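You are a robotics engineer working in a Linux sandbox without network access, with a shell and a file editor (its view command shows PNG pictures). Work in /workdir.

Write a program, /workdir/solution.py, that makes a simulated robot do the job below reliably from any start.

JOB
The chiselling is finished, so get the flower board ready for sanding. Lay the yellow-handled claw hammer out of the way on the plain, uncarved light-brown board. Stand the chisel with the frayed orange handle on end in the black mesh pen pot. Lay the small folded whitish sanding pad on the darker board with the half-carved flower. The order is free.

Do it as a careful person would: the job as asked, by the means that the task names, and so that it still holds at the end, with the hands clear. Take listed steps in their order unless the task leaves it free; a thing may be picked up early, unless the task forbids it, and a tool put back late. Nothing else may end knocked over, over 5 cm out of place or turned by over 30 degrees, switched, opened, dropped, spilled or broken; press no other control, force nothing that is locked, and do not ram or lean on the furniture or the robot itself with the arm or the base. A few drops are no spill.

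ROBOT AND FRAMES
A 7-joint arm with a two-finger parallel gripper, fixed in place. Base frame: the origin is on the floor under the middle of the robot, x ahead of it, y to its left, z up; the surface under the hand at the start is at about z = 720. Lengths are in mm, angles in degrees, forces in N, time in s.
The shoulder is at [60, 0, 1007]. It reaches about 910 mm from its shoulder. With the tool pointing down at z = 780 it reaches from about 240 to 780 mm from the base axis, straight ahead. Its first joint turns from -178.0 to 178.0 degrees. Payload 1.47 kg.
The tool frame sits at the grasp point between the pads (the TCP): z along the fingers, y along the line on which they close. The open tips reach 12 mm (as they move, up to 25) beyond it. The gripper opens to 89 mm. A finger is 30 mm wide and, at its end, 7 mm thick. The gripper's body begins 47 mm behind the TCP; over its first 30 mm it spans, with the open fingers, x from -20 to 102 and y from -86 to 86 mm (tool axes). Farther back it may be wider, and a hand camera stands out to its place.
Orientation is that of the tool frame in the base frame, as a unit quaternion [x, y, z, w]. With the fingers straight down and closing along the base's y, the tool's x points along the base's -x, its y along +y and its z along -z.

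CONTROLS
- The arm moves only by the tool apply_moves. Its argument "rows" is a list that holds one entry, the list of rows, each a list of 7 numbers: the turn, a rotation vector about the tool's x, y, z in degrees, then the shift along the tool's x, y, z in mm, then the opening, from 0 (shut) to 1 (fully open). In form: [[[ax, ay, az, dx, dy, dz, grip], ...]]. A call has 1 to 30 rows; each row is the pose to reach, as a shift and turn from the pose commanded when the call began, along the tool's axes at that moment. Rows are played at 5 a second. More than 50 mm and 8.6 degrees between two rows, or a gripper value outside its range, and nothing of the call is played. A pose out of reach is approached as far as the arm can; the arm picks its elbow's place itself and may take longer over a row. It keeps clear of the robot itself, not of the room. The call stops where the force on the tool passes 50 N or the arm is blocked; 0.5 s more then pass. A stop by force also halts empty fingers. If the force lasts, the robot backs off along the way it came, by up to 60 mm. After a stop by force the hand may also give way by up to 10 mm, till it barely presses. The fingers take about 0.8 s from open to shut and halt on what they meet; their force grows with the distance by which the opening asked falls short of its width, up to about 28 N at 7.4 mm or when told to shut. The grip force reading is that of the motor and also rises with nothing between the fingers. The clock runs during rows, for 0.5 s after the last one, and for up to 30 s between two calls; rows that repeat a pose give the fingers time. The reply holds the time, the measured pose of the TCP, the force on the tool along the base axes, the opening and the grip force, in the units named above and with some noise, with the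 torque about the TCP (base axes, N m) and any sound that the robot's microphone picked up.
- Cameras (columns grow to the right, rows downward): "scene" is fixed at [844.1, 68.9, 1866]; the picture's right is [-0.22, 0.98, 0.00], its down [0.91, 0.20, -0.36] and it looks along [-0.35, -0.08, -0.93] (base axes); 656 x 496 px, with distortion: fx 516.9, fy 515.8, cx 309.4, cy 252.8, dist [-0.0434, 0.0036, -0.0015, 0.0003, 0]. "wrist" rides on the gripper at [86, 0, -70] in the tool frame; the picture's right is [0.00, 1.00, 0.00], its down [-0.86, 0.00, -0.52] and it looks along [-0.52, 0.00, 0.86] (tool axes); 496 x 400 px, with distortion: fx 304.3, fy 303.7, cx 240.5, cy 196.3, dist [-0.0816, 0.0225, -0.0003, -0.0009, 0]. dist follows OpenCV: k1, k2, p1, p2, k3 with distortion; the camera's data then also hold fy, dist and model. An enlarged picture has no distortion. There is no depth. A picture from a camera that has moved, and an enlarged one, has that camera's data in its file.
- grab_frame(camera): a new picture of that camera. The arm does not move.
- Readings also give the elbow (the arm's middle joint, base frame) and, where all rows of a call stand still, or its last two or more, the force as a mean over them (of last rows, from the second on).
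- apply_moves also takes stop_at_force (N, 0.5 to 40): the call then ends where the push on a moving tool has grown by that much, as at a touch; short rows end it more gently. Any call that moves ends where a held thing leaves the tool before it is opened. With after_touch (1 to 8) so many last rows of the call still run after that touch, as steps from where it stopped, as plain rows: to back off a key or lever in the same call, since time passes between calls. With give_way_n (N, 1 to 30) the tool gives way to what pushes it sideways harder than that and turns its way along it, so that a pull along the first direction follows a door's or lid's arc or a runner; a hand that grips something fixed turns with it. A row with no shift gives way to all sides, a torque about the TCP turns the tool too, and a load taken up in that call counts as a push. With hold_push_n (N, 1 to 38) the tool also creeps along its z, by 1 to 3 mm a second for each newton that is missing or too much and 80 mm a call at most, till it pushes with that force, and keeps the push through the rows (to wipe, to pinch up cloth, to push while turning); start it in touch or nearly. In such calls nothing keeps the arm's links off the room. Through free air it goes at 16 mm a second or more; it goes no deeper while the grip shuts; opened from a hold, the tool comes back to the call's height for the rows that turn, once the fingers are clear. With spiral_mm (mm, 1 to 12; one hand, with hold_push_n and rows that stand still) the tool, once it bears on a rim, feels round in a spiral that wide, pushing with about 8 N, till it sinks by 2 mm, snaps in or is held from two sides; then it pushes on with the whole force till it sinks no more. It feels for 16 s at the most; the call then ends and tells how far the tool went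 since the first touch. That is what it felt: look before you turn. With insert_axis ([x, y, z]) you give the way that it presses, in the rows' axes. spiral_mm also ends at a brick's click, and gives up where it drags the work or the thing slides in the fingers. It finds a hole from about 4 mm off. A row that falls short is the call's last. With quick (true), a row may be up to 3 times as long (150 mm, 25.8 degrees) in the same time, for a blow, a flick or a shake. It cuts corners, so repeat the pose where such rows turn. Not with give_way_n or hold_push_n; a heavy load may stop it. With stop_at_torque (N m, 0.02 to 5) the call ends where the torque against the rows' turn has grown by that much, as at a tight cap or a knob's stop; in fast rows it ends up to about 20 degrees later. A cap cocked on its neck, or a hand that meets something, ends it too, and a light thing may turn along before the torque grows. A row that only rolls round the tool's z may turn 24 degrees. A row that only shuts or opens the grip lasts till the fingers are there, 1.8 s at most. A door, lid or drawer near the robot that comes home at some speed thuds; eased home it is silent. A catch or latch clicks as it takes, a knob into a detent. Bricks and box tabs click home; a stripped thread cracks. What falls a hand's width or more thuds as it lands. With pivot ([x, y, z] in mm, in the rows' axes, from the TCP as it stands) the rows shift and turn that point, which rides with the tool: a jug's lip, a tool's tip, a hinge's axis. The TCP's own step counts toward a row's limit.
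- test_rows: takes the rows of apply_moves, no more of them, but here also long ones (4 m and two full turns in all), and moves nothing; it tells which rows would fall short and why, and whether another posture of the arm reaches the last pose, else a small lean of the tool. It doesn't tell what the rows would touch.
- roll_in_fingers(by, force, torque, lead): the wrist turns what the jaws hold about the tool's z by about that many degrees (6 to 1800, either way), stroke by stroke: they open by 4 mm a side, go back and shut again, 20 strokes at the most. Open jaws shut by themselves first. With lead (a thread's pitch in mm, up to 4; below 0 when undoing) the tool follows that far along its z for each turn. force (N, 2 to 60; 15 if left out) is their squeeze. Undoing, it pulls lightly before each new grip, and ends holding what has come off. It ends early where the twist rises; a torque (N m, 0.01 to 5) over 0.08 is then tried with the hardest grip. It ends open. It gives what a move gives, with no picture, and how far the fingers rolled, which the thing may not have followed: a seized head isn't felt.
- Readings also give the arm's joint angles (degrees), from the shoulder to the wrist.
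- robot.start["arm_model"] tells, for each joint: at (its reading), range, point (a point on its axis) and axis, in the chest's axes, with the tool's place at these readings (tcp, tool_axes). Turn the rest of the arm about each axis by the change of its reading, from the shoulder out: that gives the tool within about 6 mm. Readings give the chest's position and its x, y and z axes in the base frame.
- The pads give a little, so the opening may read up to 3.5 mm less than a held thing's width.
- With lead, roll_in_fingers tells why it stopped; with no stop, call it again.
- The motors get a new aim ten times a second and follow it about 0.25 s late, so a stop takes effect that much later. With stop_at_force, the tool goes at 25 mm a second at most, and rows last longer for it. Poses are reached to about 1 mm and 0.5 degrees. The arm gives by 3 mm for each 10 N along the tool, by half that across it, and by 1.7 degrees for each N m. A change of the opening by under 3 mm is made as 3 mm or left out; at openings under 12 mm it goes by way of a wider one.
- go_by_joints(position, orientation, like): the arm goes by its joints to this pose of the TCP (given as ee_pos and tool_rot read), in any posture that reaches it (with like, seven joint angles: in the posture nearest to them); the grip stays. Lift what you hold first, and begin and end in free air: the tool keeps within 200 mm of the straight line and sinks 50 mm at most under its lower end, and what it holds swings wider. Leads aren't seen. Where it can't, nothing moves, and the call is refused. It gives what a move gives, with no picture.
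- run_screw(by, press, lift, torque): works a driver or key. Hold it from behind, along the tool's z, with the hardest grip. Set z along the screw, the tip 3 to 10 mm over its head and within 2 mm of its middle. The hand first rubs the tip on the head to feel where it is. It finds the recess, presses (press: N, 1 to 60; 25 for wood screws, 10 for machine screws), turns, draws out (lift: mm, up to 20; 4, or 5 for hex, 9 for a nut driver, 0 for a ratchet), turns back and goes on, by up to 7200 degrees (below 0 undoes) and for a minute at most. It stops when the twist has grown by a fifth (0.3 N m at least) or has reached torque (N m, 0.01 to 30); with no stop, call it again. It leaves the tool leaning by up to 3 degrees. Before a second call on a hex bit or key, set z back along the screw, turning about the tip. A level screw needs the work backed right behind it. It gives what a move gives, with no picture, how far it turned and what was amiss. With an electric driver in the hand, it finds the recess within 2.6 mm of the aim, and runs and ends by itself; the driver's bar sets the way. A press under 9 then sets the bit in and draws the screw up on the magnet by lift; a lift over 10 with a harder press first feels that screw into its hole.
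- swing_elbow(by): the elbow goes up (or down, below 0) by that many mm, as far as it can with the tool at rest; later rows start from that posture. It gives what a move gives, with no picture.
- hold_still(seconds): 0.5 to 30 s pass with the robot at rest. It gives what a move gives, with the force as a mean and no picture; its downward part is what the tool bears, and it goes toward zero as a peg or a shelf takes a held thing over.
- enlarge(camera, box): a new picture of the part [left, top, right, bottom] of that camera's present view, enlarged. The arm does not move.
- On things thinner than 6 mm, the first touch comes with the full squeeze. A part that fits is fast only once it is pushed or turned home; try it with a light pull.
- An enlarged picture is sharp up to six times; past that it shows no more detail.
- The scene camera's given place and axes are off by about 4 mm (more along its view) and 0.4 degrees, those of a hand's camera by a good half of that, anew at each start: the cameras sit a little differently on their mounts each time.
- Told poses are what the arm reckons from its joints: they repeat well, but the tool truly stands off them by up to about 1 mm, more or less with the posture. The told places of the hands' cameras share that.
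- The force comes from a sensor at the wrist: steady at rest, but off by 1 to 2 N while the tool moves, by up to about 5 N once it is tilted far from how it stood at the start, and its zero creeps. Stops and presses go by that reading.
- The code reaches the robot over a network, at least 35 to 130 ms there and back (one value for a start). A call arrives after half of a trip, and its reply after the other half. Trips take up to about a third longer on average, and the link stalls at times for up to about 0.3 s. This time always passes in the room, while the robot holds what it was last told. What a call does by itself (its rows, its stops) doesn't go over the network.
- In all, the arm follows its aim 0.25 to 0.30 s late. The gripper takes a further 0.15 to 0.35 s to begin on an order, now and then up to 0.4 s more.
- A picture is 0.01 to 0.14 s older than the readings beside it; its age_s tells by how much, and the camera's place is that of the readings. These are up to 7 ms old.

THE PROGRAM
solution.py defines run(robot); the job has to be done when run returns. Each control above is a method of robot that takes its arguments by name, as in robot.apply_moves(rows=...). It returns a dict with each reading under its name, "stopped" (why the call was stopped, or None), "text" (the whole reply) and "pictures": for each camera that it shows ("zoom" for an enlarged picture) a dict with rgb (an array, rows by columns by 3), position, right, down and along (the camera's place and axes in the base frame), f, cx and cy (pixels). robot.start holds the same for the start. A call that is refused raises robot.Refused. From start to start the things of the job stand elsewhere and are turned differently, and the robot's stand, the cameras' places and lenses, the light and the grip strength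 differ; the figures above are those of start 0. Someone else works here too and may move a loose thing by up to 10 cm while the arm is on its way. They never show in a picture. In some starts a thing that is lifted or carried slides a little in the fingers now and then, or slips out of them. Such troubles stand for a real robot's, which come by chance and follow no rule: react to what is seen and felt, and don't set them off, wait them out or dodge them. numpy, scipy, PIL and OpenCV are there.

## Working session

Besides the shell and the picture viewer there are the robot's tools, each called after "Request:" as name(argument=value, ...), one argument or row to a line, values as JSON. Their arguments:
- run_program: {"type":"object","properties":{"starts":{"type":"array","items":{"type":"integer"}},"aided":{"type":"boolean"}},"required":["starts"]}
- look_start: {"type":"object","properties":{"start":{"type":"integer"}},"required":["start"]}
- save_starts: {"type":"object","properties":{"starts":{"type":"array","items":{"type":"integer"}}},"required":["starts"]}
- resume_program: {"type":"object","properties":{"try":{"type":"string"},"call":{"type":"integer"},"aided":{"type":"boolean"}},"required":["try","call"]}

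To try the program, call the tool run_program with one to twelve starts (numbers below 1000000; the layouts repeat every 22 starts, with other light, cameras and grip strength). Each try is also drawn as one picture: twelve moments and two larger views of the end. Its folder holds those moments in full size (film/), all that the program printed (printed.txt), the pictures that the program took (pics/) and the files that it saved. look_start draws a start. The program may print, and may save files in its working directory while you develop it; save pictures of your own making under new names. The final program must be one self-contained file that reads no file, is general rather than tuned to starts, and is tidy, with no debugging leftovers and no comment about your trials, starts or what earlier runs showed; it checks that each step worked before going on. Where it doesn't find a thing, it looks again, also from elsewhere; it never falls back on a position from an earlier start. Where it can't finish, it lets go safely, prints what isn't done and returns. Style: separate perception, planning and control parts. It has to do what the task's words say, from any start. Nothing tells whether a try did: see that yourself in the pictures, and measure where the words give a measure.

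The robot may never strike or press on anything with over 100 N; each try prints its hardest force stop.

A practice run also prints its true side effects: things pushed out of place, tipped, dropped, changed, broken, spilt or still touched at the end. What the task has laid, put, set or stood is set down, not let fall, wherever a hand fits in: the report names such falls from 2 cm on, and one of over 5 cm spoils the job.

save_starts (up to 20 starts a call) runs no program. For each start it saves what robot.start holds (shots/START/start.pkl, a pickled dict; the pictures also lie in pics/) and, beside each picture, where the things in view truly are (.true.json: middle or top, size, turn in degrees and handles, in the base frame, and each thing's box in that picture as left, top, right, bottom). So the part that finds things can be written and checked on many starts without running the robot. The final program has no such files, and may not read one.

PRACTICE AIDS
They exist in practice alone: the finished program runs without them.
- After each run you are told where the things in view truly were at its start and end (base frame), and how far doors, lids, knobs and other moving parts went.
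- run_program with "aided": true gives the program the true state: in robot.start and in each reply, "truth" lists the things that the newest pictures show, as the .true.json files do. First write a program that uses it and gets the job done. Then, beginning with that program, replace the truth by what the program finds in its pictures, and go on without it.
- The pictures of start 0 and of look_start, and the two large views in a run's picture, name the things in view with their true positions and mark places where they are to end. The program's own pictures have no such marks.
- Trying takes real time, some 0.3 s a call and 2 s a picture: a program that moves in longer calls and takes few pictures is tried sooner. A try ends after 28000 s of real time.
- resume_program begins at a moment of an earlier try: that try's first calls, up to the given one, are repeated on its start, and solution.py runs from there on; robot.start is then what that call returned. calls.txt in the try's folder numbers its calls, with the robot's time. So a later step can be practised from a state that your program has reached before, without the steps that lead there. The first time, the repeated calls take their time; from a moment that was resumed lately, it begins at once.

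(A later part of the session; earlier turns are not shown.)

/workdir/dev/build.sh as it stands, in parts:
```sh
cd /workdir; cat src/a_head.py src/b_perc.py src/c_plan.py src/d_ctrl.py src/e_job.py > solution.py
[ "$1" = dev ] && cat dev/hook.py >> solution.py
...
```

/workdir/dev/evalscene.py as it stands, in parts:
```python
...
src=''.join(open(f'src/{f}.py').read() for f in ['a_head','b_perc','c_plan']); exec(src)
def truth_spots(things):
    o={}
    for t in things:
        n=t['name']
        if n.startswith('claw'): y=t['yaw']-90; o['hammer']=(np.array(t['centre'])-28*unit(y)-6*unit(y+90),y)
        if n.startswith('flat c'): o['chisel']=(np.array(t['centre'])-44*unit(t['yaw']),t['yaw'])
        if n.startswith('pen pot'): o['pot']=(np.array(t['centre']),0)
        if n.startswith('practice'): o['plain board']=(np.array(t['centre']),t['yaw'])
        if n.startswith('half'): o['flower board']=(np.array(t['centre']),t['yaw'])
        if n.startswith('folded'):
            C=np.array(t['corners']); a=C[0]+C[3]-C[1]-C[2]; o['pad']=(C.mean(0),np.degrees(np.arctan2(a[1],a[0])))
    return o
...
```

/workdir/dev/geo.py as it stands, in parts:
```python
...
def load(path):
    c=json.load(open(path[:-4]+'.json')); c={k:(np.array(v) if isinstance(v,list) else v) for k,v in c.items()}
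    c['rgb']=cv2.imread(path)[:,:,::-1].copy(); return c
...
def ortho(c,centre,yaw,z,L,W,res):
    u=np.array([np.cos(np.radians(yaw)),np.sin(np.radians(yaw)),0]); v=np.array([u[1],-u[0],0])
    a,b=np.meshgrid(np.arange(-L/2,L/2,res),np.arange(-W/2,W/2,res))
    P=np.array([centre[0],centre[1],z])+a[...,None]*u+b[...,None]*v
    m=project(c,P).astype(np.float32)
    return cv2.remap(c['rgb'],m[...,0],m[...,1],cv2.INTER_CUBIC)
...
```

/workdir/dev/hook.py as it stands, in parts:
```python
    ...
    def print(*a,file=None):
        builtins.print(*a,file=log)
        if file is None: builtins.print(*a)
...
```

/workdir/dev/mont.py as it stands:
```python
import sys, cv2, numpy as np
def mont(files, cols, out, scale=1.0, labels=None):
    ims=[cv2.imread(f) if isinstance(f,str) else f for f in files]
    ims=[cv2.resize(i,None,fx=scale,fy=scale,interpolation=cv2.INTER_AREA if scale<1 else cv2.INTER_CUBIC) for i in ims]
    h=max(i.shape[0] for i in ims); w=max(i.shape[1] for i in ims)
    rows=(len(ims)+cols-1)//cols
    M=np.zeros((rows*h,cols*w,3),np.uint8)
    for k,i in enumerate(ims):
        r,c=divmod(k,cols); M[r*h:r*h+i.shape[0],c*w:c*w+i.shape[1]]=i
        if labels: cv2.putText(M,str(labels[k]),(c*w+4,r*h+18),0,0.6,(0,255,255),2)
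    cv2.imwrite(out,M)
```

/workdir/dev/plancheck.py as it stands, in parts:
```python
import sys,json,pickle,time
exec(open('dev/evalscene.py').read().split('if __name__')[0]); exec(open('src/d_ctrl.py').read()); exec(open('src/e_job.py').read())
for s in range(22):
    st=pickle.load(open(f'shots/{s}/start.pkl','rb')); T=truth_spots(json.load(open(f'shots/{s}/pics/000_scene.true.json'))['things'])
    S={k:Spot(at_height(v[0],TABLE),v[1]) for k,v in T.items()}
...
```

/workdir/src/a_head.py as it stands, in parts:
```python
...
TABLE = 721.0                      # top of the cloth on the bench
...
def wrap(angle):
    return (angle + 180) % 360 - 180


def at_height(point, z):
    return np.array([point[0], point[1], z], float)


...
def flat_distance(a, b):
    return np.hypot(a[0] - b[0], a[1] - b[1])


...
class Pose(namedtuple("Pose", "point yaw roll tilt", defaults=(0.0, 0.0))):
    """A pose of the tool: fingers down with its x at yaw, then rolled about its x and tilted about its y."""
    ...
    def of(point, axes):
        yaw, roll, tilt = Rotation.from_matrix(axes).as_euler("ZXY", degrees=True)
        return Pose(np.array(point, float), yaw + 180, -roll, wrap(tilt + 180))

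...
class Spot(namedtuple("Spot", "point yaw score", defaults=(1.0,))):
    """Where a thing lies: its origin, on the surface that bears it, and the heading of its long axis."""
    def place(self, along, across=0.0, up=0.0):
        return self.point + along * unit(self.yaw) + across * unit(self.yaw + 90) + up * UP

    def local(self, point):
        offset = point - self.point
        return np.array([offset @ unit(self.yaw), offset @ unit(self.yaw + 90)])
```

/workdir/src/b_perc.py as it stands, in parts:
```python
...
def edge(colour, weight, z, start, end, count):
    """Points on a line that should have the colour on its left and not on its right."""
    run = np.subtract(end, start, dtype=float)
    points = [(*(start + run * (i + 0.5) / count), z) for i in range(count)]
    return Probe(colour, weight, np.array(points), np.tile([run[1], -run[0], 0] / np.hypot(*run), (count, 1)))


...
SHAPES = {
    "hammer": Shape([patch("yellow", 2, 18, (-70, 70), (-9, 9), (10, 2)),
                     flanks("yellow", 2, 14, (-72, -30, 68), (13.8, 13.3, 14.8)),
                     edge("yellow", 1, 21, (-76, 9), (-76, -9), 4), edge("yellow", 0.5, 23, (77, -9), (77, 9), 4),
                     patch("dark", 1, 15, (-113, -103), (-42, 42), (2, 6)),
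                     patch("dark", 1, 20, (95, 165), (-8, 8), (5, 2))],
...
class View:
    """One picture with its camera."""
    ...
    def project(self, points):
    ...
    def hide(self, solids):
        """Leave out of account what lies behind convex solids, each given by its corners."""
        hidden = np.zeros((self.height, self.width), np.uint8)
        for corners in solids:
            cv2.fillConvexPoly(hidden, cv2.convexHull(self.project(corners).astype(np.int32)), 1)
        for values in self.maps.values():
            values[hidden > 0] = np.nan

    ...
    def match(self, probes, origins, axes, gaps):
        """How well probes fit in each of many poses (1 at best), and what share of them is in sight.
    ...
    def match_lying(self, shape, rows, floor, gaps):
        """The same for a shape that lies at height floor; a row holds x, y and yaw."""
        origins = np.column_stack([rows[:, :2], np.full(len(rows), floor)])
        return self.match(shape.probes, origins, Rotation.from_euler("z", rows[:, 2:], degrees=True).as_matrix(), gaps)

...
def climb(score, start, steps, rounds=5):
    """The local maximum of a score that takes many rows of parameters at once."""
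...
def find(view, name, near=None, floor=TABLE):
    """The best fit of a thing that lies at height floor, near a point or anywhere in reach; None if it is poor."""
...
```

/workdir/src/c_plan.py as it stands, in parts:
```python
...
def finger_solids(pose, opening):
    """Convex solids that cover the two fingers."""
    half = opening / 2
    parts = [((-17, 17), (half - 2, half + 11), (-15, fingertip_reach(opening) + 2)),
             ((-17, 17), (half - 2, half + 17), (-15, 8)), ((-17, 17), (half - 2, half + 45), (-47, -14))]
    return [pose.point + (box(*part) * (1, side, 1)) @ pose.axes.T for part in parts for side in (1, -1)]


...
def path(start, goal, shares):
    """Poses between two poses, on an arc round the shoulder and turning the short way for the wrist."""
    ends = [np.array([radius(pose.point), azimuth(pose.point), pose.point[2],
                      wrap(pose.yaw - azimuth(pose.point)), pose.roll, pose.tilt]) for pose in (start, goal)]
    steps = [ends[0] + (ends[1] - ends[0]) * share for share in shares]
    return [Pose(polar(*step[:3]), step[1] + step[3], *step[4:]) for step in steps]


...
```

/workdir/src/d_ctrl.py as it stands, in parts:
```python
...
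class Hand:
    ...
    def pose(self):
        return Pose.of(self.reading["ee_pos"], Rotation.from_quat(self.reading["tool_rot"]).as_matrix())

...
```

View /workdir/dev/a.png

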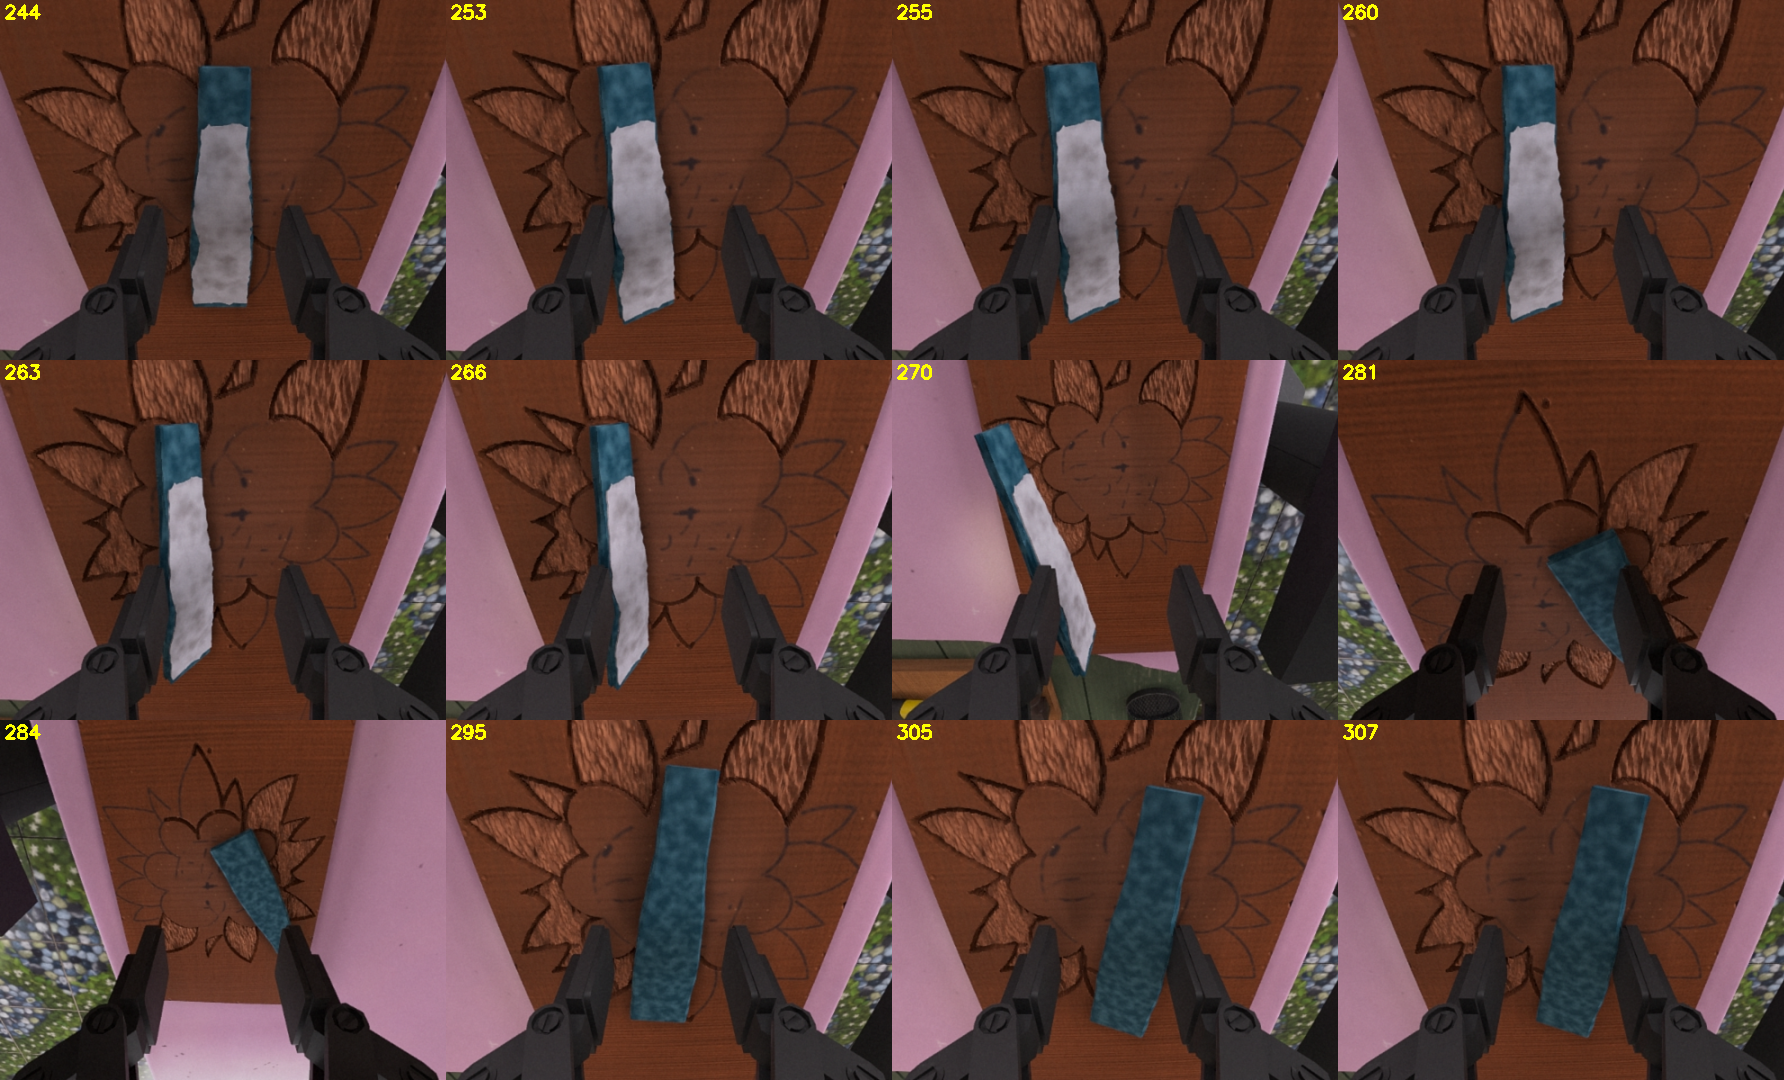

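```bash
cd /workdir && grep -l "limit" runs/00[3-8]*/printed.txt; grep -h -B4 -A2 "limit" runs/00[3-8]*/printed.txt | grep -v "claw h" | cut -c1-250 | head -20
```

```text
runs/004_start0/printed.txt
 106.7 [374.2, -57.3, 812.8] F [-0.5, -0.4, -0.9] T [0.07, -0.07, 0.0] w 18.5 0.1 [-22.9, -12.1, 13.5, 158.8, 4.7, 33.0, 69.1] None []
 108.2 [375.1, -57.2, 779.0] F [-0.5, 0.4, -0.4] T [-0.06, -0.08, 0.0] w 18.5 0.2 [-23.5, -4.7, 13.6, 159.6, 3.7, 24.8, 69.9] None []
touch 111.2 [374.6, -56.8, 764.0] F [-0.5, 0.0, -0.8] T [0.0, -0.1, 0.01] w 18.5 0.1 [-23.8, -1.1, 13.7, 159.6, 0.8, 21.8, 72.3] stopped in row 13: the force on the tool passed its limit at 109 N (the readings are from after the stop); the commanded 
time: 111.2
ee_pos: [374.6, -56.8, 764.0]
--
joints allow a turn about the tool's z of: [100.0, -240.0]
chest position: [-0.1, 0.1, 1006.9]
chest axes: [[1.0, 0.0, 0.0001], [0.0, 1.0, -0.0001], [-0.0001, 0.0001, 1.0]]
stops so far: 1, the hardest at 109 N
stopped in row 13: the force on the tool passed its limit at 109 N (the readings are from after the stop); the commanded pose is now the measured one
still 112.4 [375.9, -57.6, 763.5] F [-0.3, -0.3, -0.3] T [0.01, -0.05, -0.01] w 18.5 0.0 [-23.9, -0.8, 13.6, 159.2, 1.0, 22.0, 72.0] None ['mean force', 'stops so far']
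 113.2 [375.5, -57.3, 765.7] F [-0.1, -0.5, -0.5] T [0.08, -0.02, -0.01] w 18.5 0.0 [-23.7, -1.6, 13.7, 159.8, 0.8, 21.5, 71.9] None ['stops so far']
```

```bash
cd /workdir && for r in 005_start0 005_start1 005_start2 006_start18 007_start1 008_start1 009_start0; do echo $r $(ls runs/$r/pics | grep png | tr '\n' ' '); done | cut -c1-420
```

```text
005_start0 000_scene.png 000_wrist.png 010_wrist.png 014_wrist.png 016_wrist.png 017_scene.png 020_wrist.png 022_wrist.png 023_scene.png 029_wrist.png 030_scene.png 033_wrist.png 035_wrist.png 038_wrist.png 040_scene.png 044_wrist.png 061_wrist.png 064_wrist.png 066_scene.png 068_wrist.png 076_wrist.png 077_scene.png
005_start1 000_scene.png 000_wrist.png 010_wrist.png 013_wrist.png 015_wrist.png 016_scene.png 019_wrist.png 021_wrist.png 022_scene.png 028_wrist.png 029_scene.png 032_wrist.png 034_wrist.png 037_wrist.png 039_scene.png 042_wrist.png 058_wrist.png 062_wrist.png 063_scene.png 065_wrist.png 072_wrist.png 073_scene.png
005_start2 000_scene.png 000_wrist.png 010_wrist.png 013_wrist.png 015_wrist.png 016_scene.png 019_wrist.png 022_wrist.png 023_scene.png 030_wrist.png 031_scene.png 034_wrist.png 036_wrist.png 039_wrist.png 041_scene.png 044_wrist.png 061_wrist.png 064_wrist.png 065_scene.png 067_wrist.png 074_wrist.png 075_scene.png
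006_start18 000_scene.png 000_wrist.png
007_start1 000_scene.png 000_wrist.png 008_wrist.png 012_wrist.png 017_wrist.png 023_wrist.png 027_wrist.png 032_wrist.png 038_wrist.png 042_wrist.png 047_wrist.png 053_wrist.png 057_wrist.png 062_wrist.png 068_wrist.png 072_wrist.png 077_wrist.png
008_start1 023_wrist.png 028_wrist.png 030_wrist.png 039_wrist.png 042_wrist.png 045_wrist.png
009_start0 047_wrist.png 048_wrist.png 055_wrist.png 060_wrist.png 067_wrist.png 072_wrist.png 079_wrist.png 084_wrist.png 086_wrist.png
```

```bash
cd /workdir && python3 -c "
import sys,glob; sys.path.insert(0,'dev')
from mont import mont
fs=['runs/005_start0/pics/%s.png'%s for s in ['061_wrist','064_wrist','066_scene','068_wrist']]+['runs/005_start1/pics/%s.png'%s for s in ['058_wrist','062_wrist','063_scene','065_wrist']]+['runs/005_start2/pics/%s.png'%s for s in ['061_wrist','064_wrist','065_scene','067_wrist']]
import cv2
ims=[cv2.imread(f) for f in fs]
ims=[i[60:460,160:656] if i.shape[1]>500 else i for i in ims]
mont(ims,4,'dev/a.png',1, [f[5:15]+' '+f[-13:-10] for f in fs])
"
```

```text
(no output)
```

View /workdir/dev/a.png

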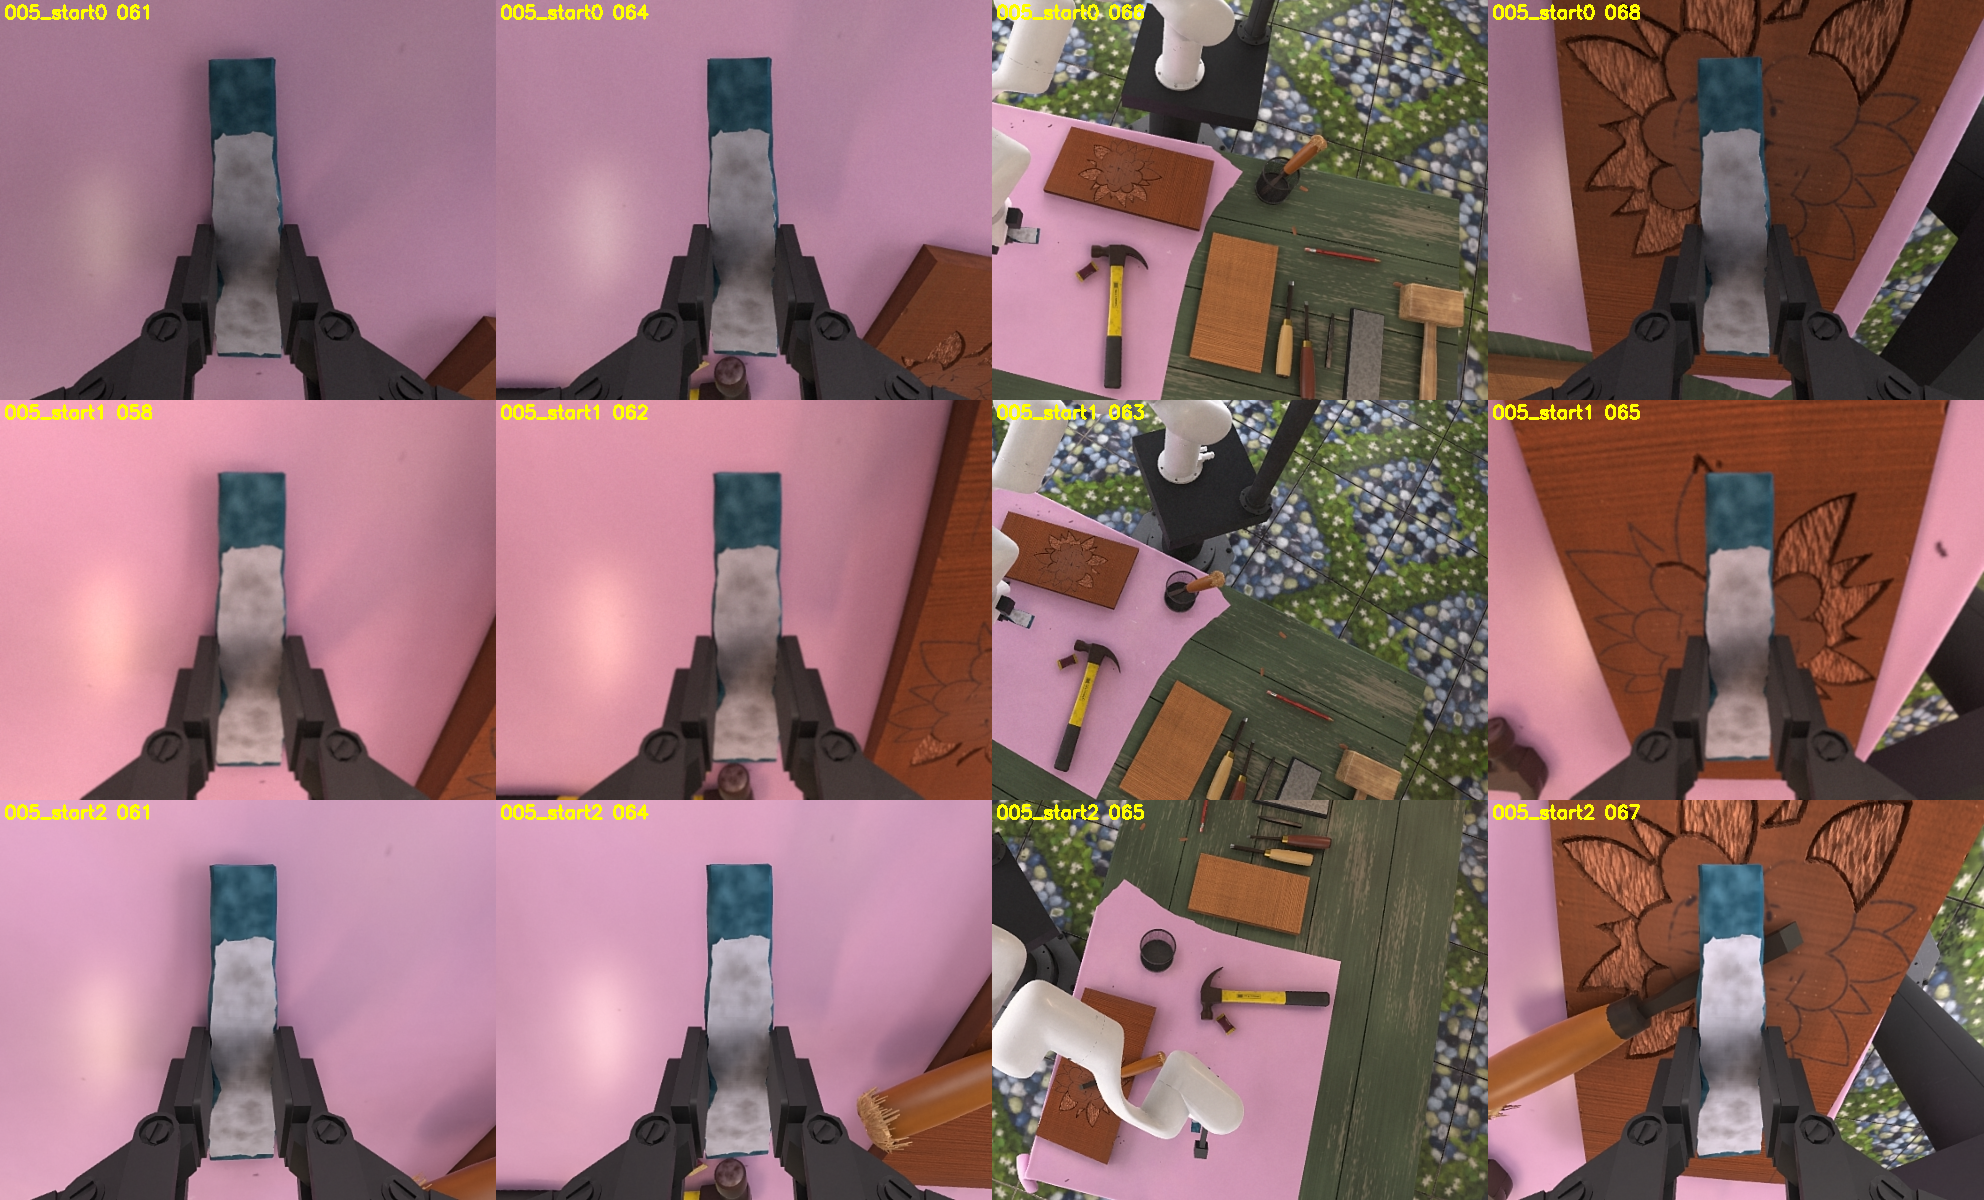

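```bash
cd /workdir && python3 -c "
import sys,glob; sys.path.insert(0,'dev')
from mont import mont
fs=['runs/005_start0/pics/%s.png'%s for s in ['035_wrist','038_wrist','040_scene','044_wrist']]+['runs/005_start1/pics/%s.png'%s for s in ['034_wrist','037_wrist','039_scene']]+['runs/008_start1/pics/039_wrist.png']
import cv2
ims=[cv2.imread(f) for f in fs]
ims=[i[60:460,160:656] if i.shape[1]>500 else i for i in ims]
mont(ims,4,'dev/a.png',1, [f[5:15]+' '+f[-13:-10] for f in fs])
"
```

```text
(no output)
```

View /workdir/dev/a.png

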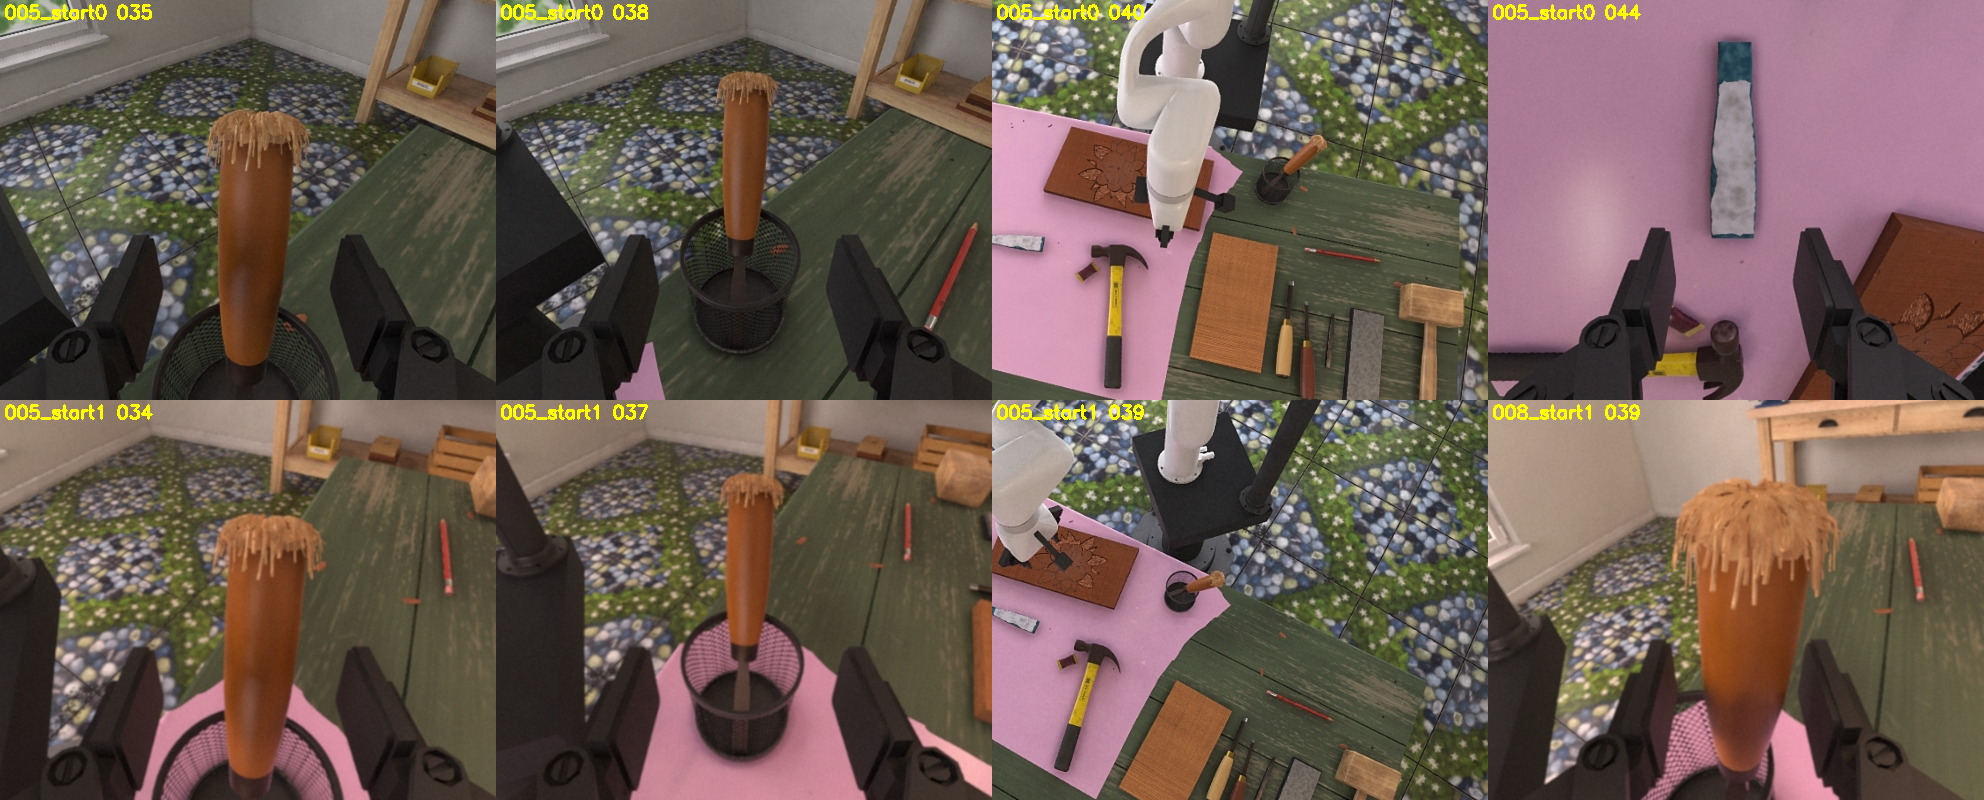

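```bash
cd /workdir && for r in 012_start1 012_start2; do echo == $r; cat runs/$r/printed.txt; grep -B3 "left the tool" runs/$r/log.txt | grep -v "^    " | sed -E 's/ q \[[^]]*\]//' | cut -c1-200; done; ls runs/012_start1; head -c 600 runs/012_start1/*.txt | tail -30 | cut -c1-300
```

```text
== 012_start1
the hammer is not on the plain board yet: the fingers did not close on the hammer as they should
the hammer is not on the plain board yet: the fingers did not close on the hammer as they should
the hammer is not on the plain board yet: the fingers did not close on the hammer as they should
the hammer is not on the plain board yet: the fingers did not close on the hammer as they should
the hammer is not on the plain board yet: the fingers did not close on the hammer as they should
the chisel is not in the pen pot yet: it slipped out of the fingers
the chisel is not in the pen pot yet: cannot make out where the pot stands
the chisel is not in the pen pot yet: cannot make out where the pot stands
the chisel is not in the pen pot yet: cannot make out where the pot stands
the chisel is not in the pen pot yet: cannot make out where the pot stands
not done: the hammer is not on the plain board; the chisel is not in the pen pot
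83 apply 2  t 147.7 [695.3, 192.8, 784.3] o -34 -0 0 F [-0.1, 0.0, 0.3] T [0.01, -0.03, -0.01] w 47.9 0.0  
84 apply 13 5 t 150.9 [695.4, 192.5, 747.2] o -34 0 -0 F [-0.2, 0.3, -0.2] T [-0.03, -0.02, 0.0] w 47.9 0.0  
85 apply 2  t 152.4 [695.6, 192.6, 747.6] o -34 0 -0 F [0.0, 0.3, -0.3] T [0.0, -0.01, 0.0] w 29.2 23.7  
86 apply 8  t 154.7 [695.4, 192.1, 798.1] o -34 0 -0 F [-0.2, -0.1, -0.3] T [0.02, -0.03, 0.0] w 0.0 18.6 stopped in row 8: the held thing left the tool; the commanded pose is  
== 012_start2
the chisel is not in the pen pot yet: cannot make out where the pot stands
the chisel is not in the pen pot yet: cannot make out where the pot stands
while putting it back, it slipped out of the fingers
the chisel is not in the pen pot yet: cannot make out where the pot stands
the chisel is not in the pen pot yet: it slipped out of the fingers
the chisel is not in the pen pot yet: cannot make out where the pot stands
not done: the chisel is not in the pen pot
89 apply 1  t 150.9 [425.9, 180.6, 1003.5] o 143 0 92 F [-0.8, 0.5, -0.7] T [-0.03, -0.04, 0.01] w 29.7 28.2  
90 apply 1  t 151.8 [425.1, 181.0, 1003.2] o 143 -0 92 F [-0.1, 0.4, -0.9] T [-0.02, -0.02, 0.05] w 29.7 27.5  
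91 apply 10  t 154.5 [562.0, 132.5, 1003.5] o 104 0 93 F [-1.4, 0.5, -1.5] T [0.04, 0.02, -0.17] w 29.7 28.3  
92 apply 20  t 156.5 [561.9, 133.7, 952.3] o 104 0 68 F [-0.5, 0.2, 0.2] T [-0.05, -0.04, -0.06] w 0.0 22.5 stopped in row 7: the held thing left the tool; the commanded pose is  ['heard']
--
144 apply 8  t 240.3 [542.0, 286.1, 798.9] o 103 0 0 F [0.3, 0.2, -1.3] T [-0.02, 0.02, 0.0] w 29.2 28.0  
145 grab_frame {'camera': 'wrist'}
146 apply 8  t 242.4 [553.9, 169.4, 809.7] o 108 -0 0 F [-0.3, 0.1, 0.2] T [-0.02, -0.06, 0.0] w 0.0 22.8 stopped in row 7: the held thing left the tool; the commanded pose is  
calls.txt
film
film.png
log.txt
pics
printed.txt
solution.py
truth.json
15 27.9 s apply_moves
16 31.2 s go_by_joints
17 31.3 s grab_frame
18 35.6 s go_by_joints
19 38.8 s apply_moves
20 38.8 s grab_frame
21 40.1 s apply_moves
22 40.2 s grab_frame
23 41.3 s apply_moves
24 44.2 s apply_moves
25 45.6 s apply_moves
26 46.8 s apply_moves
27 48.7 s apply_moves
28 50.1 s apply_move
==> runs/012_start1/log.txt <==
1 go_by   t 3.6 [163.2, -386.8, 1060.3] o -75 0 -0 F [-0.1, 0.3, 0.0] T [-0.06, 0.0, 0.0] w 88.9 0.0 q [-74, -15, 0, 117, 0, 78, 0]  
2 grab_frame {'camera': 'scene'}
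       claw h [499.0, 557.0, 734.0] 147.0 1; flat c [673.0, 213.0, 734.0] 145.0 8; pen po [187.0, 366.0, 769.0] -68.0 0; folded [606.0, 296.0, 724.0] None None;
    find hammer (array([481.2, 528.6, 721. ]), np.float64(57.2), np.float64(0.99))
    find plain board (array([307., 716., 721.]), np.float64(43.4), np.float64(1.0))
    find pot (array([178.8, 359.3, 721. ]), np.float64(0.0), np.float64(0.93))
3 go_by   t 8.1 [388.6, 40
==> runs/012_start1/printed.txt <==
the hammer is not on the plain board yet: the fingers did not close on the hammer as they should
the hammer is not on the plain board yet: the fingers did not close on the hammer as they should
the hammer is not on the plain board yet: the fingers did not close on the hammer as they should
the hammer is not on the plain board yet: the fingers did not close on the hammer as they should
the hammer is not on the plain board yet: the fingers did not close on the hammer as they should
the chisel is not in the pen pot yet: it slipped out of the fingers
the chisel is not in the pen pot yet: cannot ma
```

```bash
cd /workdir && cat > dev/calib.py <<'EOF'
import sys,pickle,json,numpy as np,cv2
exec(open('src/a_head.py').read()); exec(open('src/b_perc.py').read()); exec(open('src/c_plan.py').read())
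sys.path.insert(0,'dev')
from mont import mont
def tips(w,reach):
    y=w/2
    return [edge("black",1,reach,(-13,y),(13,y),10), edge("black",1,reach,(13,-y),(-13,-y),10),
            edge("black",1,reach,(15,y+1),(15,y+6),5), edge("black",1,reach,(15,-y-6),(15,-y-1),5)]
res=[];ims=[]
for s in range(40):
    st=pickle.load(open(f'shots/{s}/start.pkl','rb')); v=View(st['pictures']['wrist'])
    A=Rotation.from_quat(st['tool_rot']).as_matrix(); p=np.array(st['ee_pos']); w=st['width']
    P=tips(w,12)
    def score(rows,gaps): return v.match(P,p+rows@A.T,np.repeat(A[None],len(rows),0),gaps)[0]
    g=np.array(list(product(*[np.arange(-8,8.1,1.)]*3)))
    b=g[np.argmax(score(g,[1,2]))]
    b=climb(lambda r:score(r,[0.4,0.8,1.2]),b,[.5,.5,.5],4)
    res.append([*b,score(b[None],[1.2])[0],w])
    im=st['pictures']['wrist']['rgb'][:,:,::-1].copy(); im=cv2.resize(im,None,fx=2,fy=2,interpolation=cv2.INTER_CUBIC)
    for pr in P:
        for u in v.project(p+(pr.points+b)@A.T): cv2.circle(im,(int(u[0]*2+1),int(u[1]*2+1)),1,(0,255,0),-1)
    ims.append(np.hstack([im[450:700,160:340],im[450:700,650:830]]))
res=np.array(res); np.set_printoptions(precision=1,suppress=True,linewidth=200); print(res[:,:3].T); print(res[:,3].round(2).tolist()); print(res.mean(0),res.std(0))
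mont(ims[:20],5,'dev/a.png',1,list(range(20)))
EOF
python3 dev/calib.py
```

```text
[[ 1.1 -0.2 -0.2  1.1  4.4  3.2 -0.5 -0.3 -1.  -0.4  1.7  0.8 -2.4  3.5  0.2 -5.6 -2.7 -2.4 -2.1  3.9  1.1  3.4  0.4  0.6  3.2  2.5  1.9 -2.6 -1.9  0.8 -0.2 -1.1  1.2  3.7  1.3  0.8  1.1 -0.4  0.7
   5.2]
 [ 2.1  3.4  0.5  0.8 -2.1 -2.4  0.5  1.6 -0.8  0.9 -0.4  1.2  3.1 -0.8  0.2  1.1  1.1 -2.2  0.   1.8 -0.7  0.7  1.6  2.7  0.5 -0.9  1.4 -1.  -0.3  1.7  0.4 -0.7  1.9 -1.9  2.2  1.2  3.1  0.6  2.4
   3.1]
 [ 0.3 -5.  -0.5  0.4 -1.3 -2.4 -2.6 -3.5 -1.3  0.  -0.9 -4.6  1.4 -0.9 -2.7  4.6  0.8  3.4 -0.8  1.4  0.2 -1.8  4.6  2.2 -5.9 -2.1 -0.9  0.7  0.8  0.1 -2.3 -3.1 -3.  -6.1  0.9  0.3  4.5  0.8 -0.6
  -7.8]]
[0.96, 1.0, 1.0, 1.0, 0.82, 0.98, 0.99, 0.99, 0.96, 1.0, 0.99, 1.0, 1.0, 0.89, 1.0, 0.93, 0.98, 1.0, 1.0, 1.0, 0.97, 0.84, 1.0, 1.0, 1.0, 1.0, 1.0, 0.95, 1.0, 0.99, 0.99, 0.98, 0.86, 0.98, 0.99, 0.97, 1.0, 0.95, 1.0, 0.75]
[ 0.6  0.7 -0.8  1.  88.8] [2.2 1.5 2.8 0.1 0.1]
```

View /workdir/dev/a.png

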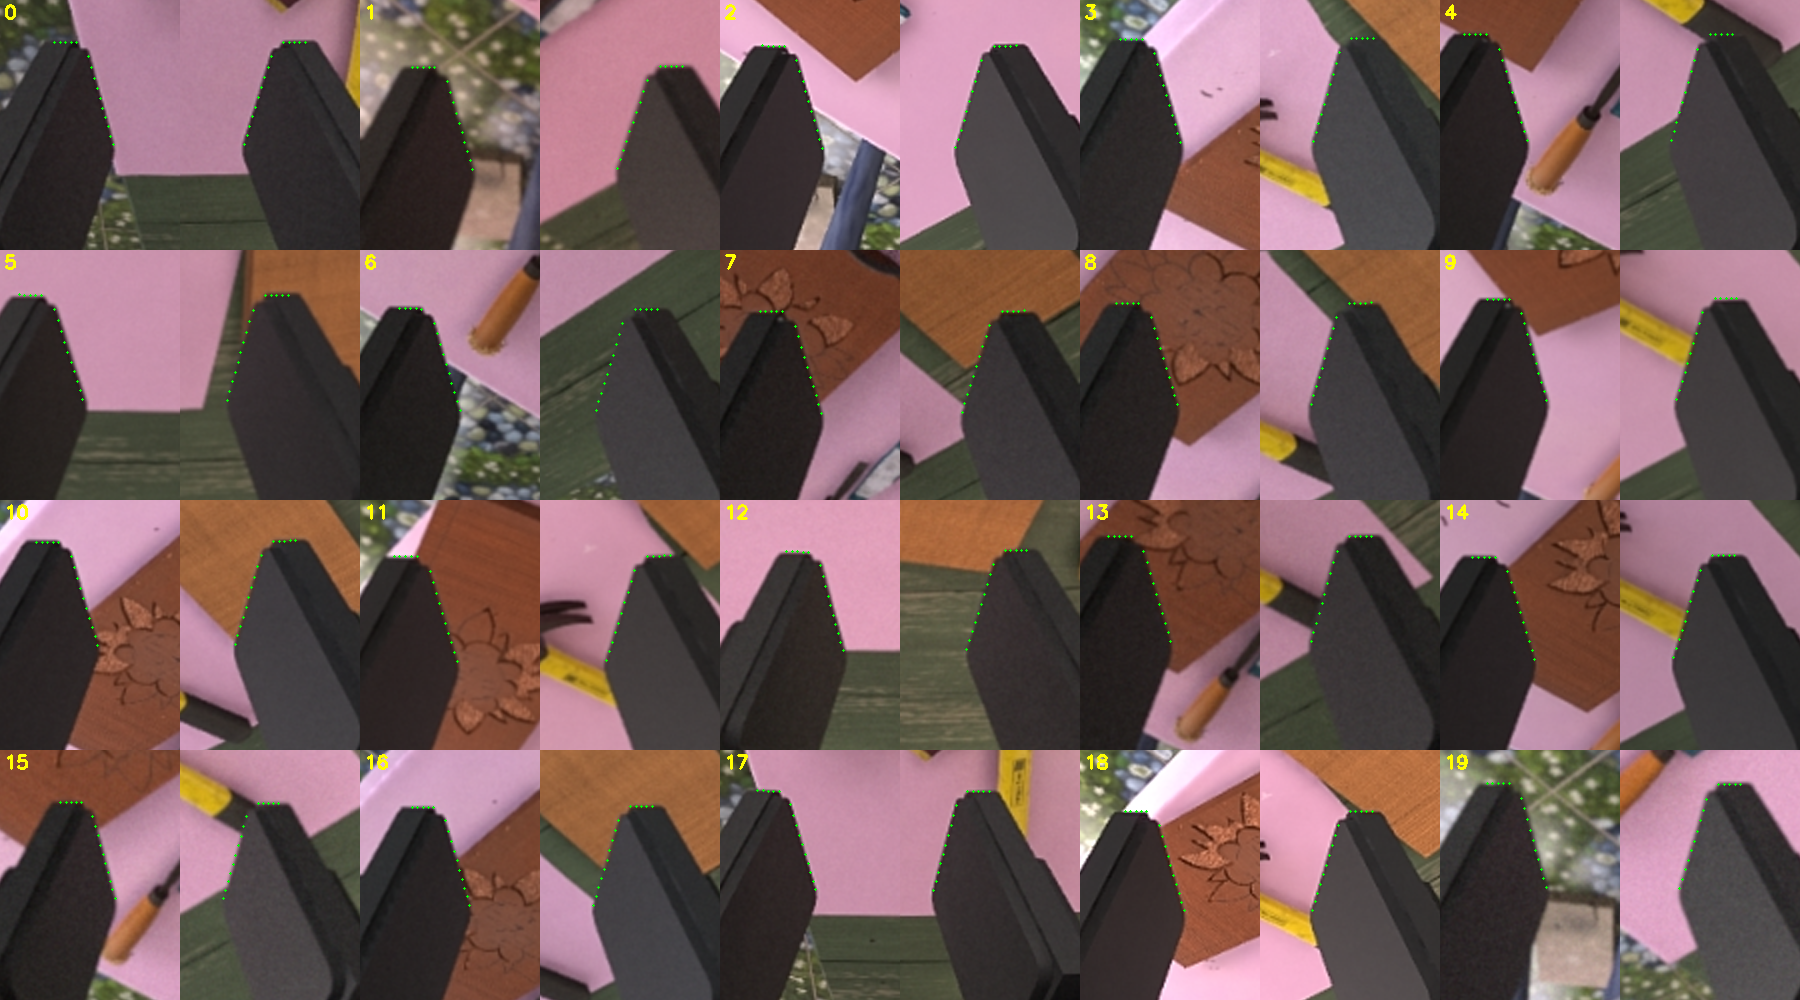

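```bash
cd /workdir && cat dev/evalscene.py | head -22; cat > dev/lib.py <<'EOF'
import sys,pickle,json,glob,re,numpy as np,cv2
for f in ('a_head','b_perc','c_plan'): exec(open(f'/workdir/src/{f}.py').read())
sys.path.insert(0,'/workdir/dev')
from mont import mont
from geo import load
np.set_printoptions(precision=1,suppress=True,linewidth=200)
def tool_of(pic,start):
    """tool point and axes for a wrist picture, from the start's mount"""
    A0=Rotation.from_quat(start['tool_rot']).as_matrix(); p0=np.array(start['ee_pos']); c=start['pictures']['wrist']
    C0=np.array([c[k] for k in('right','down','along')]).T; C=np.array([pic[k] for k in('right','down','along')]).T
    A=Rotation.from_matrix(C@C0.T@A0).as_matrix(); return np.array(pic['position'])-A@(A0.T@(np.array(c['position'])-p0)),A
def run_start(run):
    s=int(run.split('start')[1]); 
    try: return pickle.load(open(f'/workdir/shots/{s}/start.pkl','rb'))
    except FileNotFoundError: return None
def pics(run):
    """(file, truth) for the pictures of a run, in order"""
    fs=[f for f in sorted(glob.glob(f'/workdir/runs/{run}/pics/*.png')) if not f.split('/')[-1].startswith('000')]
    tr=json.load(open(f'/workdir/runs/{run}/truth.json'))
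    return list(zip(fs,[{t['name'][:4]:t for t in x[1]} for x in tr],[x[0] for x in tr]))
EOF
cat > dev/t.py <<'EOF'
exec(open('dev/lib.py').read())
src=open('dev/evalscene.py').read(); exec(src[src.index('def truth_spots'):src.index('\n\n',src.index('def truth_spots')) if '\n\n' in src[src.index('def truth_spots'):] else None].split('\nfor ')[0].split('\nif ')[0])
B={0:(1.1,2.1,.3),1:(-.2,3.4,-5),2:(-.2,.5,-.5)}
for s in (0,1,2):
    run=f'012_start{s}'; st=run_start(run)
    T=truth_spots(s)
    for name in ('hammer','chisel','pad'):
        n=0
        for f,t,k in pics(run):
            if 'wrist' not in f or n>=2: continue
            pic=load(f); p,A=tool_of(pic,st)
            ts=T[name]
            if flat_distance(p,ts[0])>90 or A[2,2]>-.9 or p[2]<785: continue
            out=[]
            for b in ((0,0,0),B[s]):
                v=View(pic); v.position=v.position-A@np.array(b); v.hide(finger_solids(Pose.of(p,A),46))
                g=find(v,name,at_height(ts[0],TABLE))
                out.append(g and (Spot(at_height(ts[0],TABLE),ts[1]).local(g.point),round(wrap(g.yaw-ts[1]),1),round(g.score,2)))
            print(s,name,f[-13:-10],round(p[2]),out); n+=1
EOF
python3 dev/t.py 2>&1 | sed 's/np.float64//g; s/array//g'
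```

```text
import sys,json,pickle,time,numpy as np
src=''.join(open(f'src/{f}.py').read() for f in ['a_head','b_perc','c_plan']); exec(src)
def truth_spots(things):
    o={}
    for t in things:
        n=t['name']
        if n.startswith('claw'): y=t['yaw']-90; o['hammer']=(np.array(t['centre'])-28*unit(y)-6*unit(y+90),y)
        if n.startswith('flat c'): o['chisel']=(np.array(t['centre'])-44*unit(t['yaw']),t['yaw'])
        if n.startswith('pen pot'): o['pot']=(np.array(t['centre']),0)
        if n.startswith('practice'): o['plain board']=(np.array(t['centre']),t['yaw'])
        if n.startswith('half'): o['flower board']=(np.array(t['centre']),t['yaw'])
        if n.startswith('folded'):
            C=np.array(t['corners']); a=C[0]+C[3]-C[1]-C[2]; o['pad']=(C.mean(0),np.degrees(np.arctan2(a[1],a[0])))
    return o
def solids(arm,st):
    tcp,M,P,_=arm.forward(st['joint angles'])
    ball=np.array([v for v in product((-1,0,1),repeat=3) if any(v)],float); ball/=np.linalg.norm(ball,axis=1)[:,None]
    ch=[P[0]-[0,0,280],P[0],P[3],P[4],P[6],tcp-70*M[:,2]]
    S=[np.vstack([a+80*ball,b+80*ball]) for a,b in zip(ch,ch[1:])]
    S.append(tcp+np.array(list(product((-25,110),(-25,25),(-110,-45))))@M.T)
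    S.append(tcp+np.array(list(product((-22,22),(-88,88),(-60,25))))@M.T)
    return S
Traceback (most recent call last):
  File "/workdir/dev/t.py", line 6, in <module>
    T=truth_spots(s)
  File "<string>", line 3, in truth_spots
TypeError: 'int' object is not iterable
```

```bash
cd /workdir && sed -n '3,13p' dev/evalscene.py >> dev/lib.py && sed -i '2d' dev/t.py && sed -i "s#T=truth_spots(s)#T=truth_spots(json.load(open(f'shots/{s}/pics/000_scene.true.json'))['things']+json.load(open(f'shots/{s}/pics/000_wrist.true.json'))['things'])#; s#ts=T\[name\]#ts=T.get(name)\n            if ts is None: continue#" dev/t.py && python3 dev/t.py 2>&1 | sed 's/np.float64//g; s/array//g'
cat > dev/t2.py <<'EOF'
exec(open('dev/lib.py').read())
def parts(v,name,g):
    sh=SHAPES[name]; return [round(float(v.match_lying(sh._replace(probes=[p]),np.array([[*g.point[:2],g.yaw]]),g.point[2],[3])[0][0]),2) for p in sh.probes]
ims=[]
for f in ['runs/012_start0/pics/068_scene.png','runs/012_start0/pics/029_scene.png']:
    pic=load(f); v=View(pic); g=find(v,'chisel'); print(f,g,parts(v,'chisel',g)); ims.append(ortho(pic,g.place(40),g.yaw,735,300,100,.5)[:,:,::-1])
for f,near in [('runs/012_start0/pics/033_wrist.png',(583,-418,721)),('runs/012_start0/pics/035_wrist.png',(583,-418,721)),('runs/012_start0/pics/072_wrist.png',(620,200,721))]:
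    pic=load(f); v=View(pic); g=find(v,'chisel',np.array(near)); print(f,g,g and parts(v,'chisel',g))
    if g: ims.append(ortho(pic,g.place(40),g.yaw,735,300,100,.5)[:,:,::-1])
mont(ims,3,'dev/a.png',1)
EOF
python3 dev/t2.py | sed 's/np.float64//g; s/array//g'
```

```text
Traceback (most recent call last):
  File "/workdir/dev/t.py", line 11, in <module>
    ts=T.get(name)
       ^^^^^
AttributeError: 'NoneType' object has no attribute 'get'
runs/012_start0/pics/068_scene.png Spot(point=([704.1, 257.5, 721. ]), yaw=(-1.25), score=(0.7476769089698792)) [1.0, 0.45, 0.96, 0.0, 1.0]Traceback (most recent call last):
  File "/workdir/dev/t2.py", line 6, in <module>
    pic=load(f); v=View(pic); g=find(v,'chisel'); print(f,g,parts(v,'chisel',g)); ims.append(ortho(pic,g.place(40),g.yaw,735,300,100,.5)[:,:,::-1])
                                                                                             ^^^^^
NameError: name 'ortho' is not defined
```

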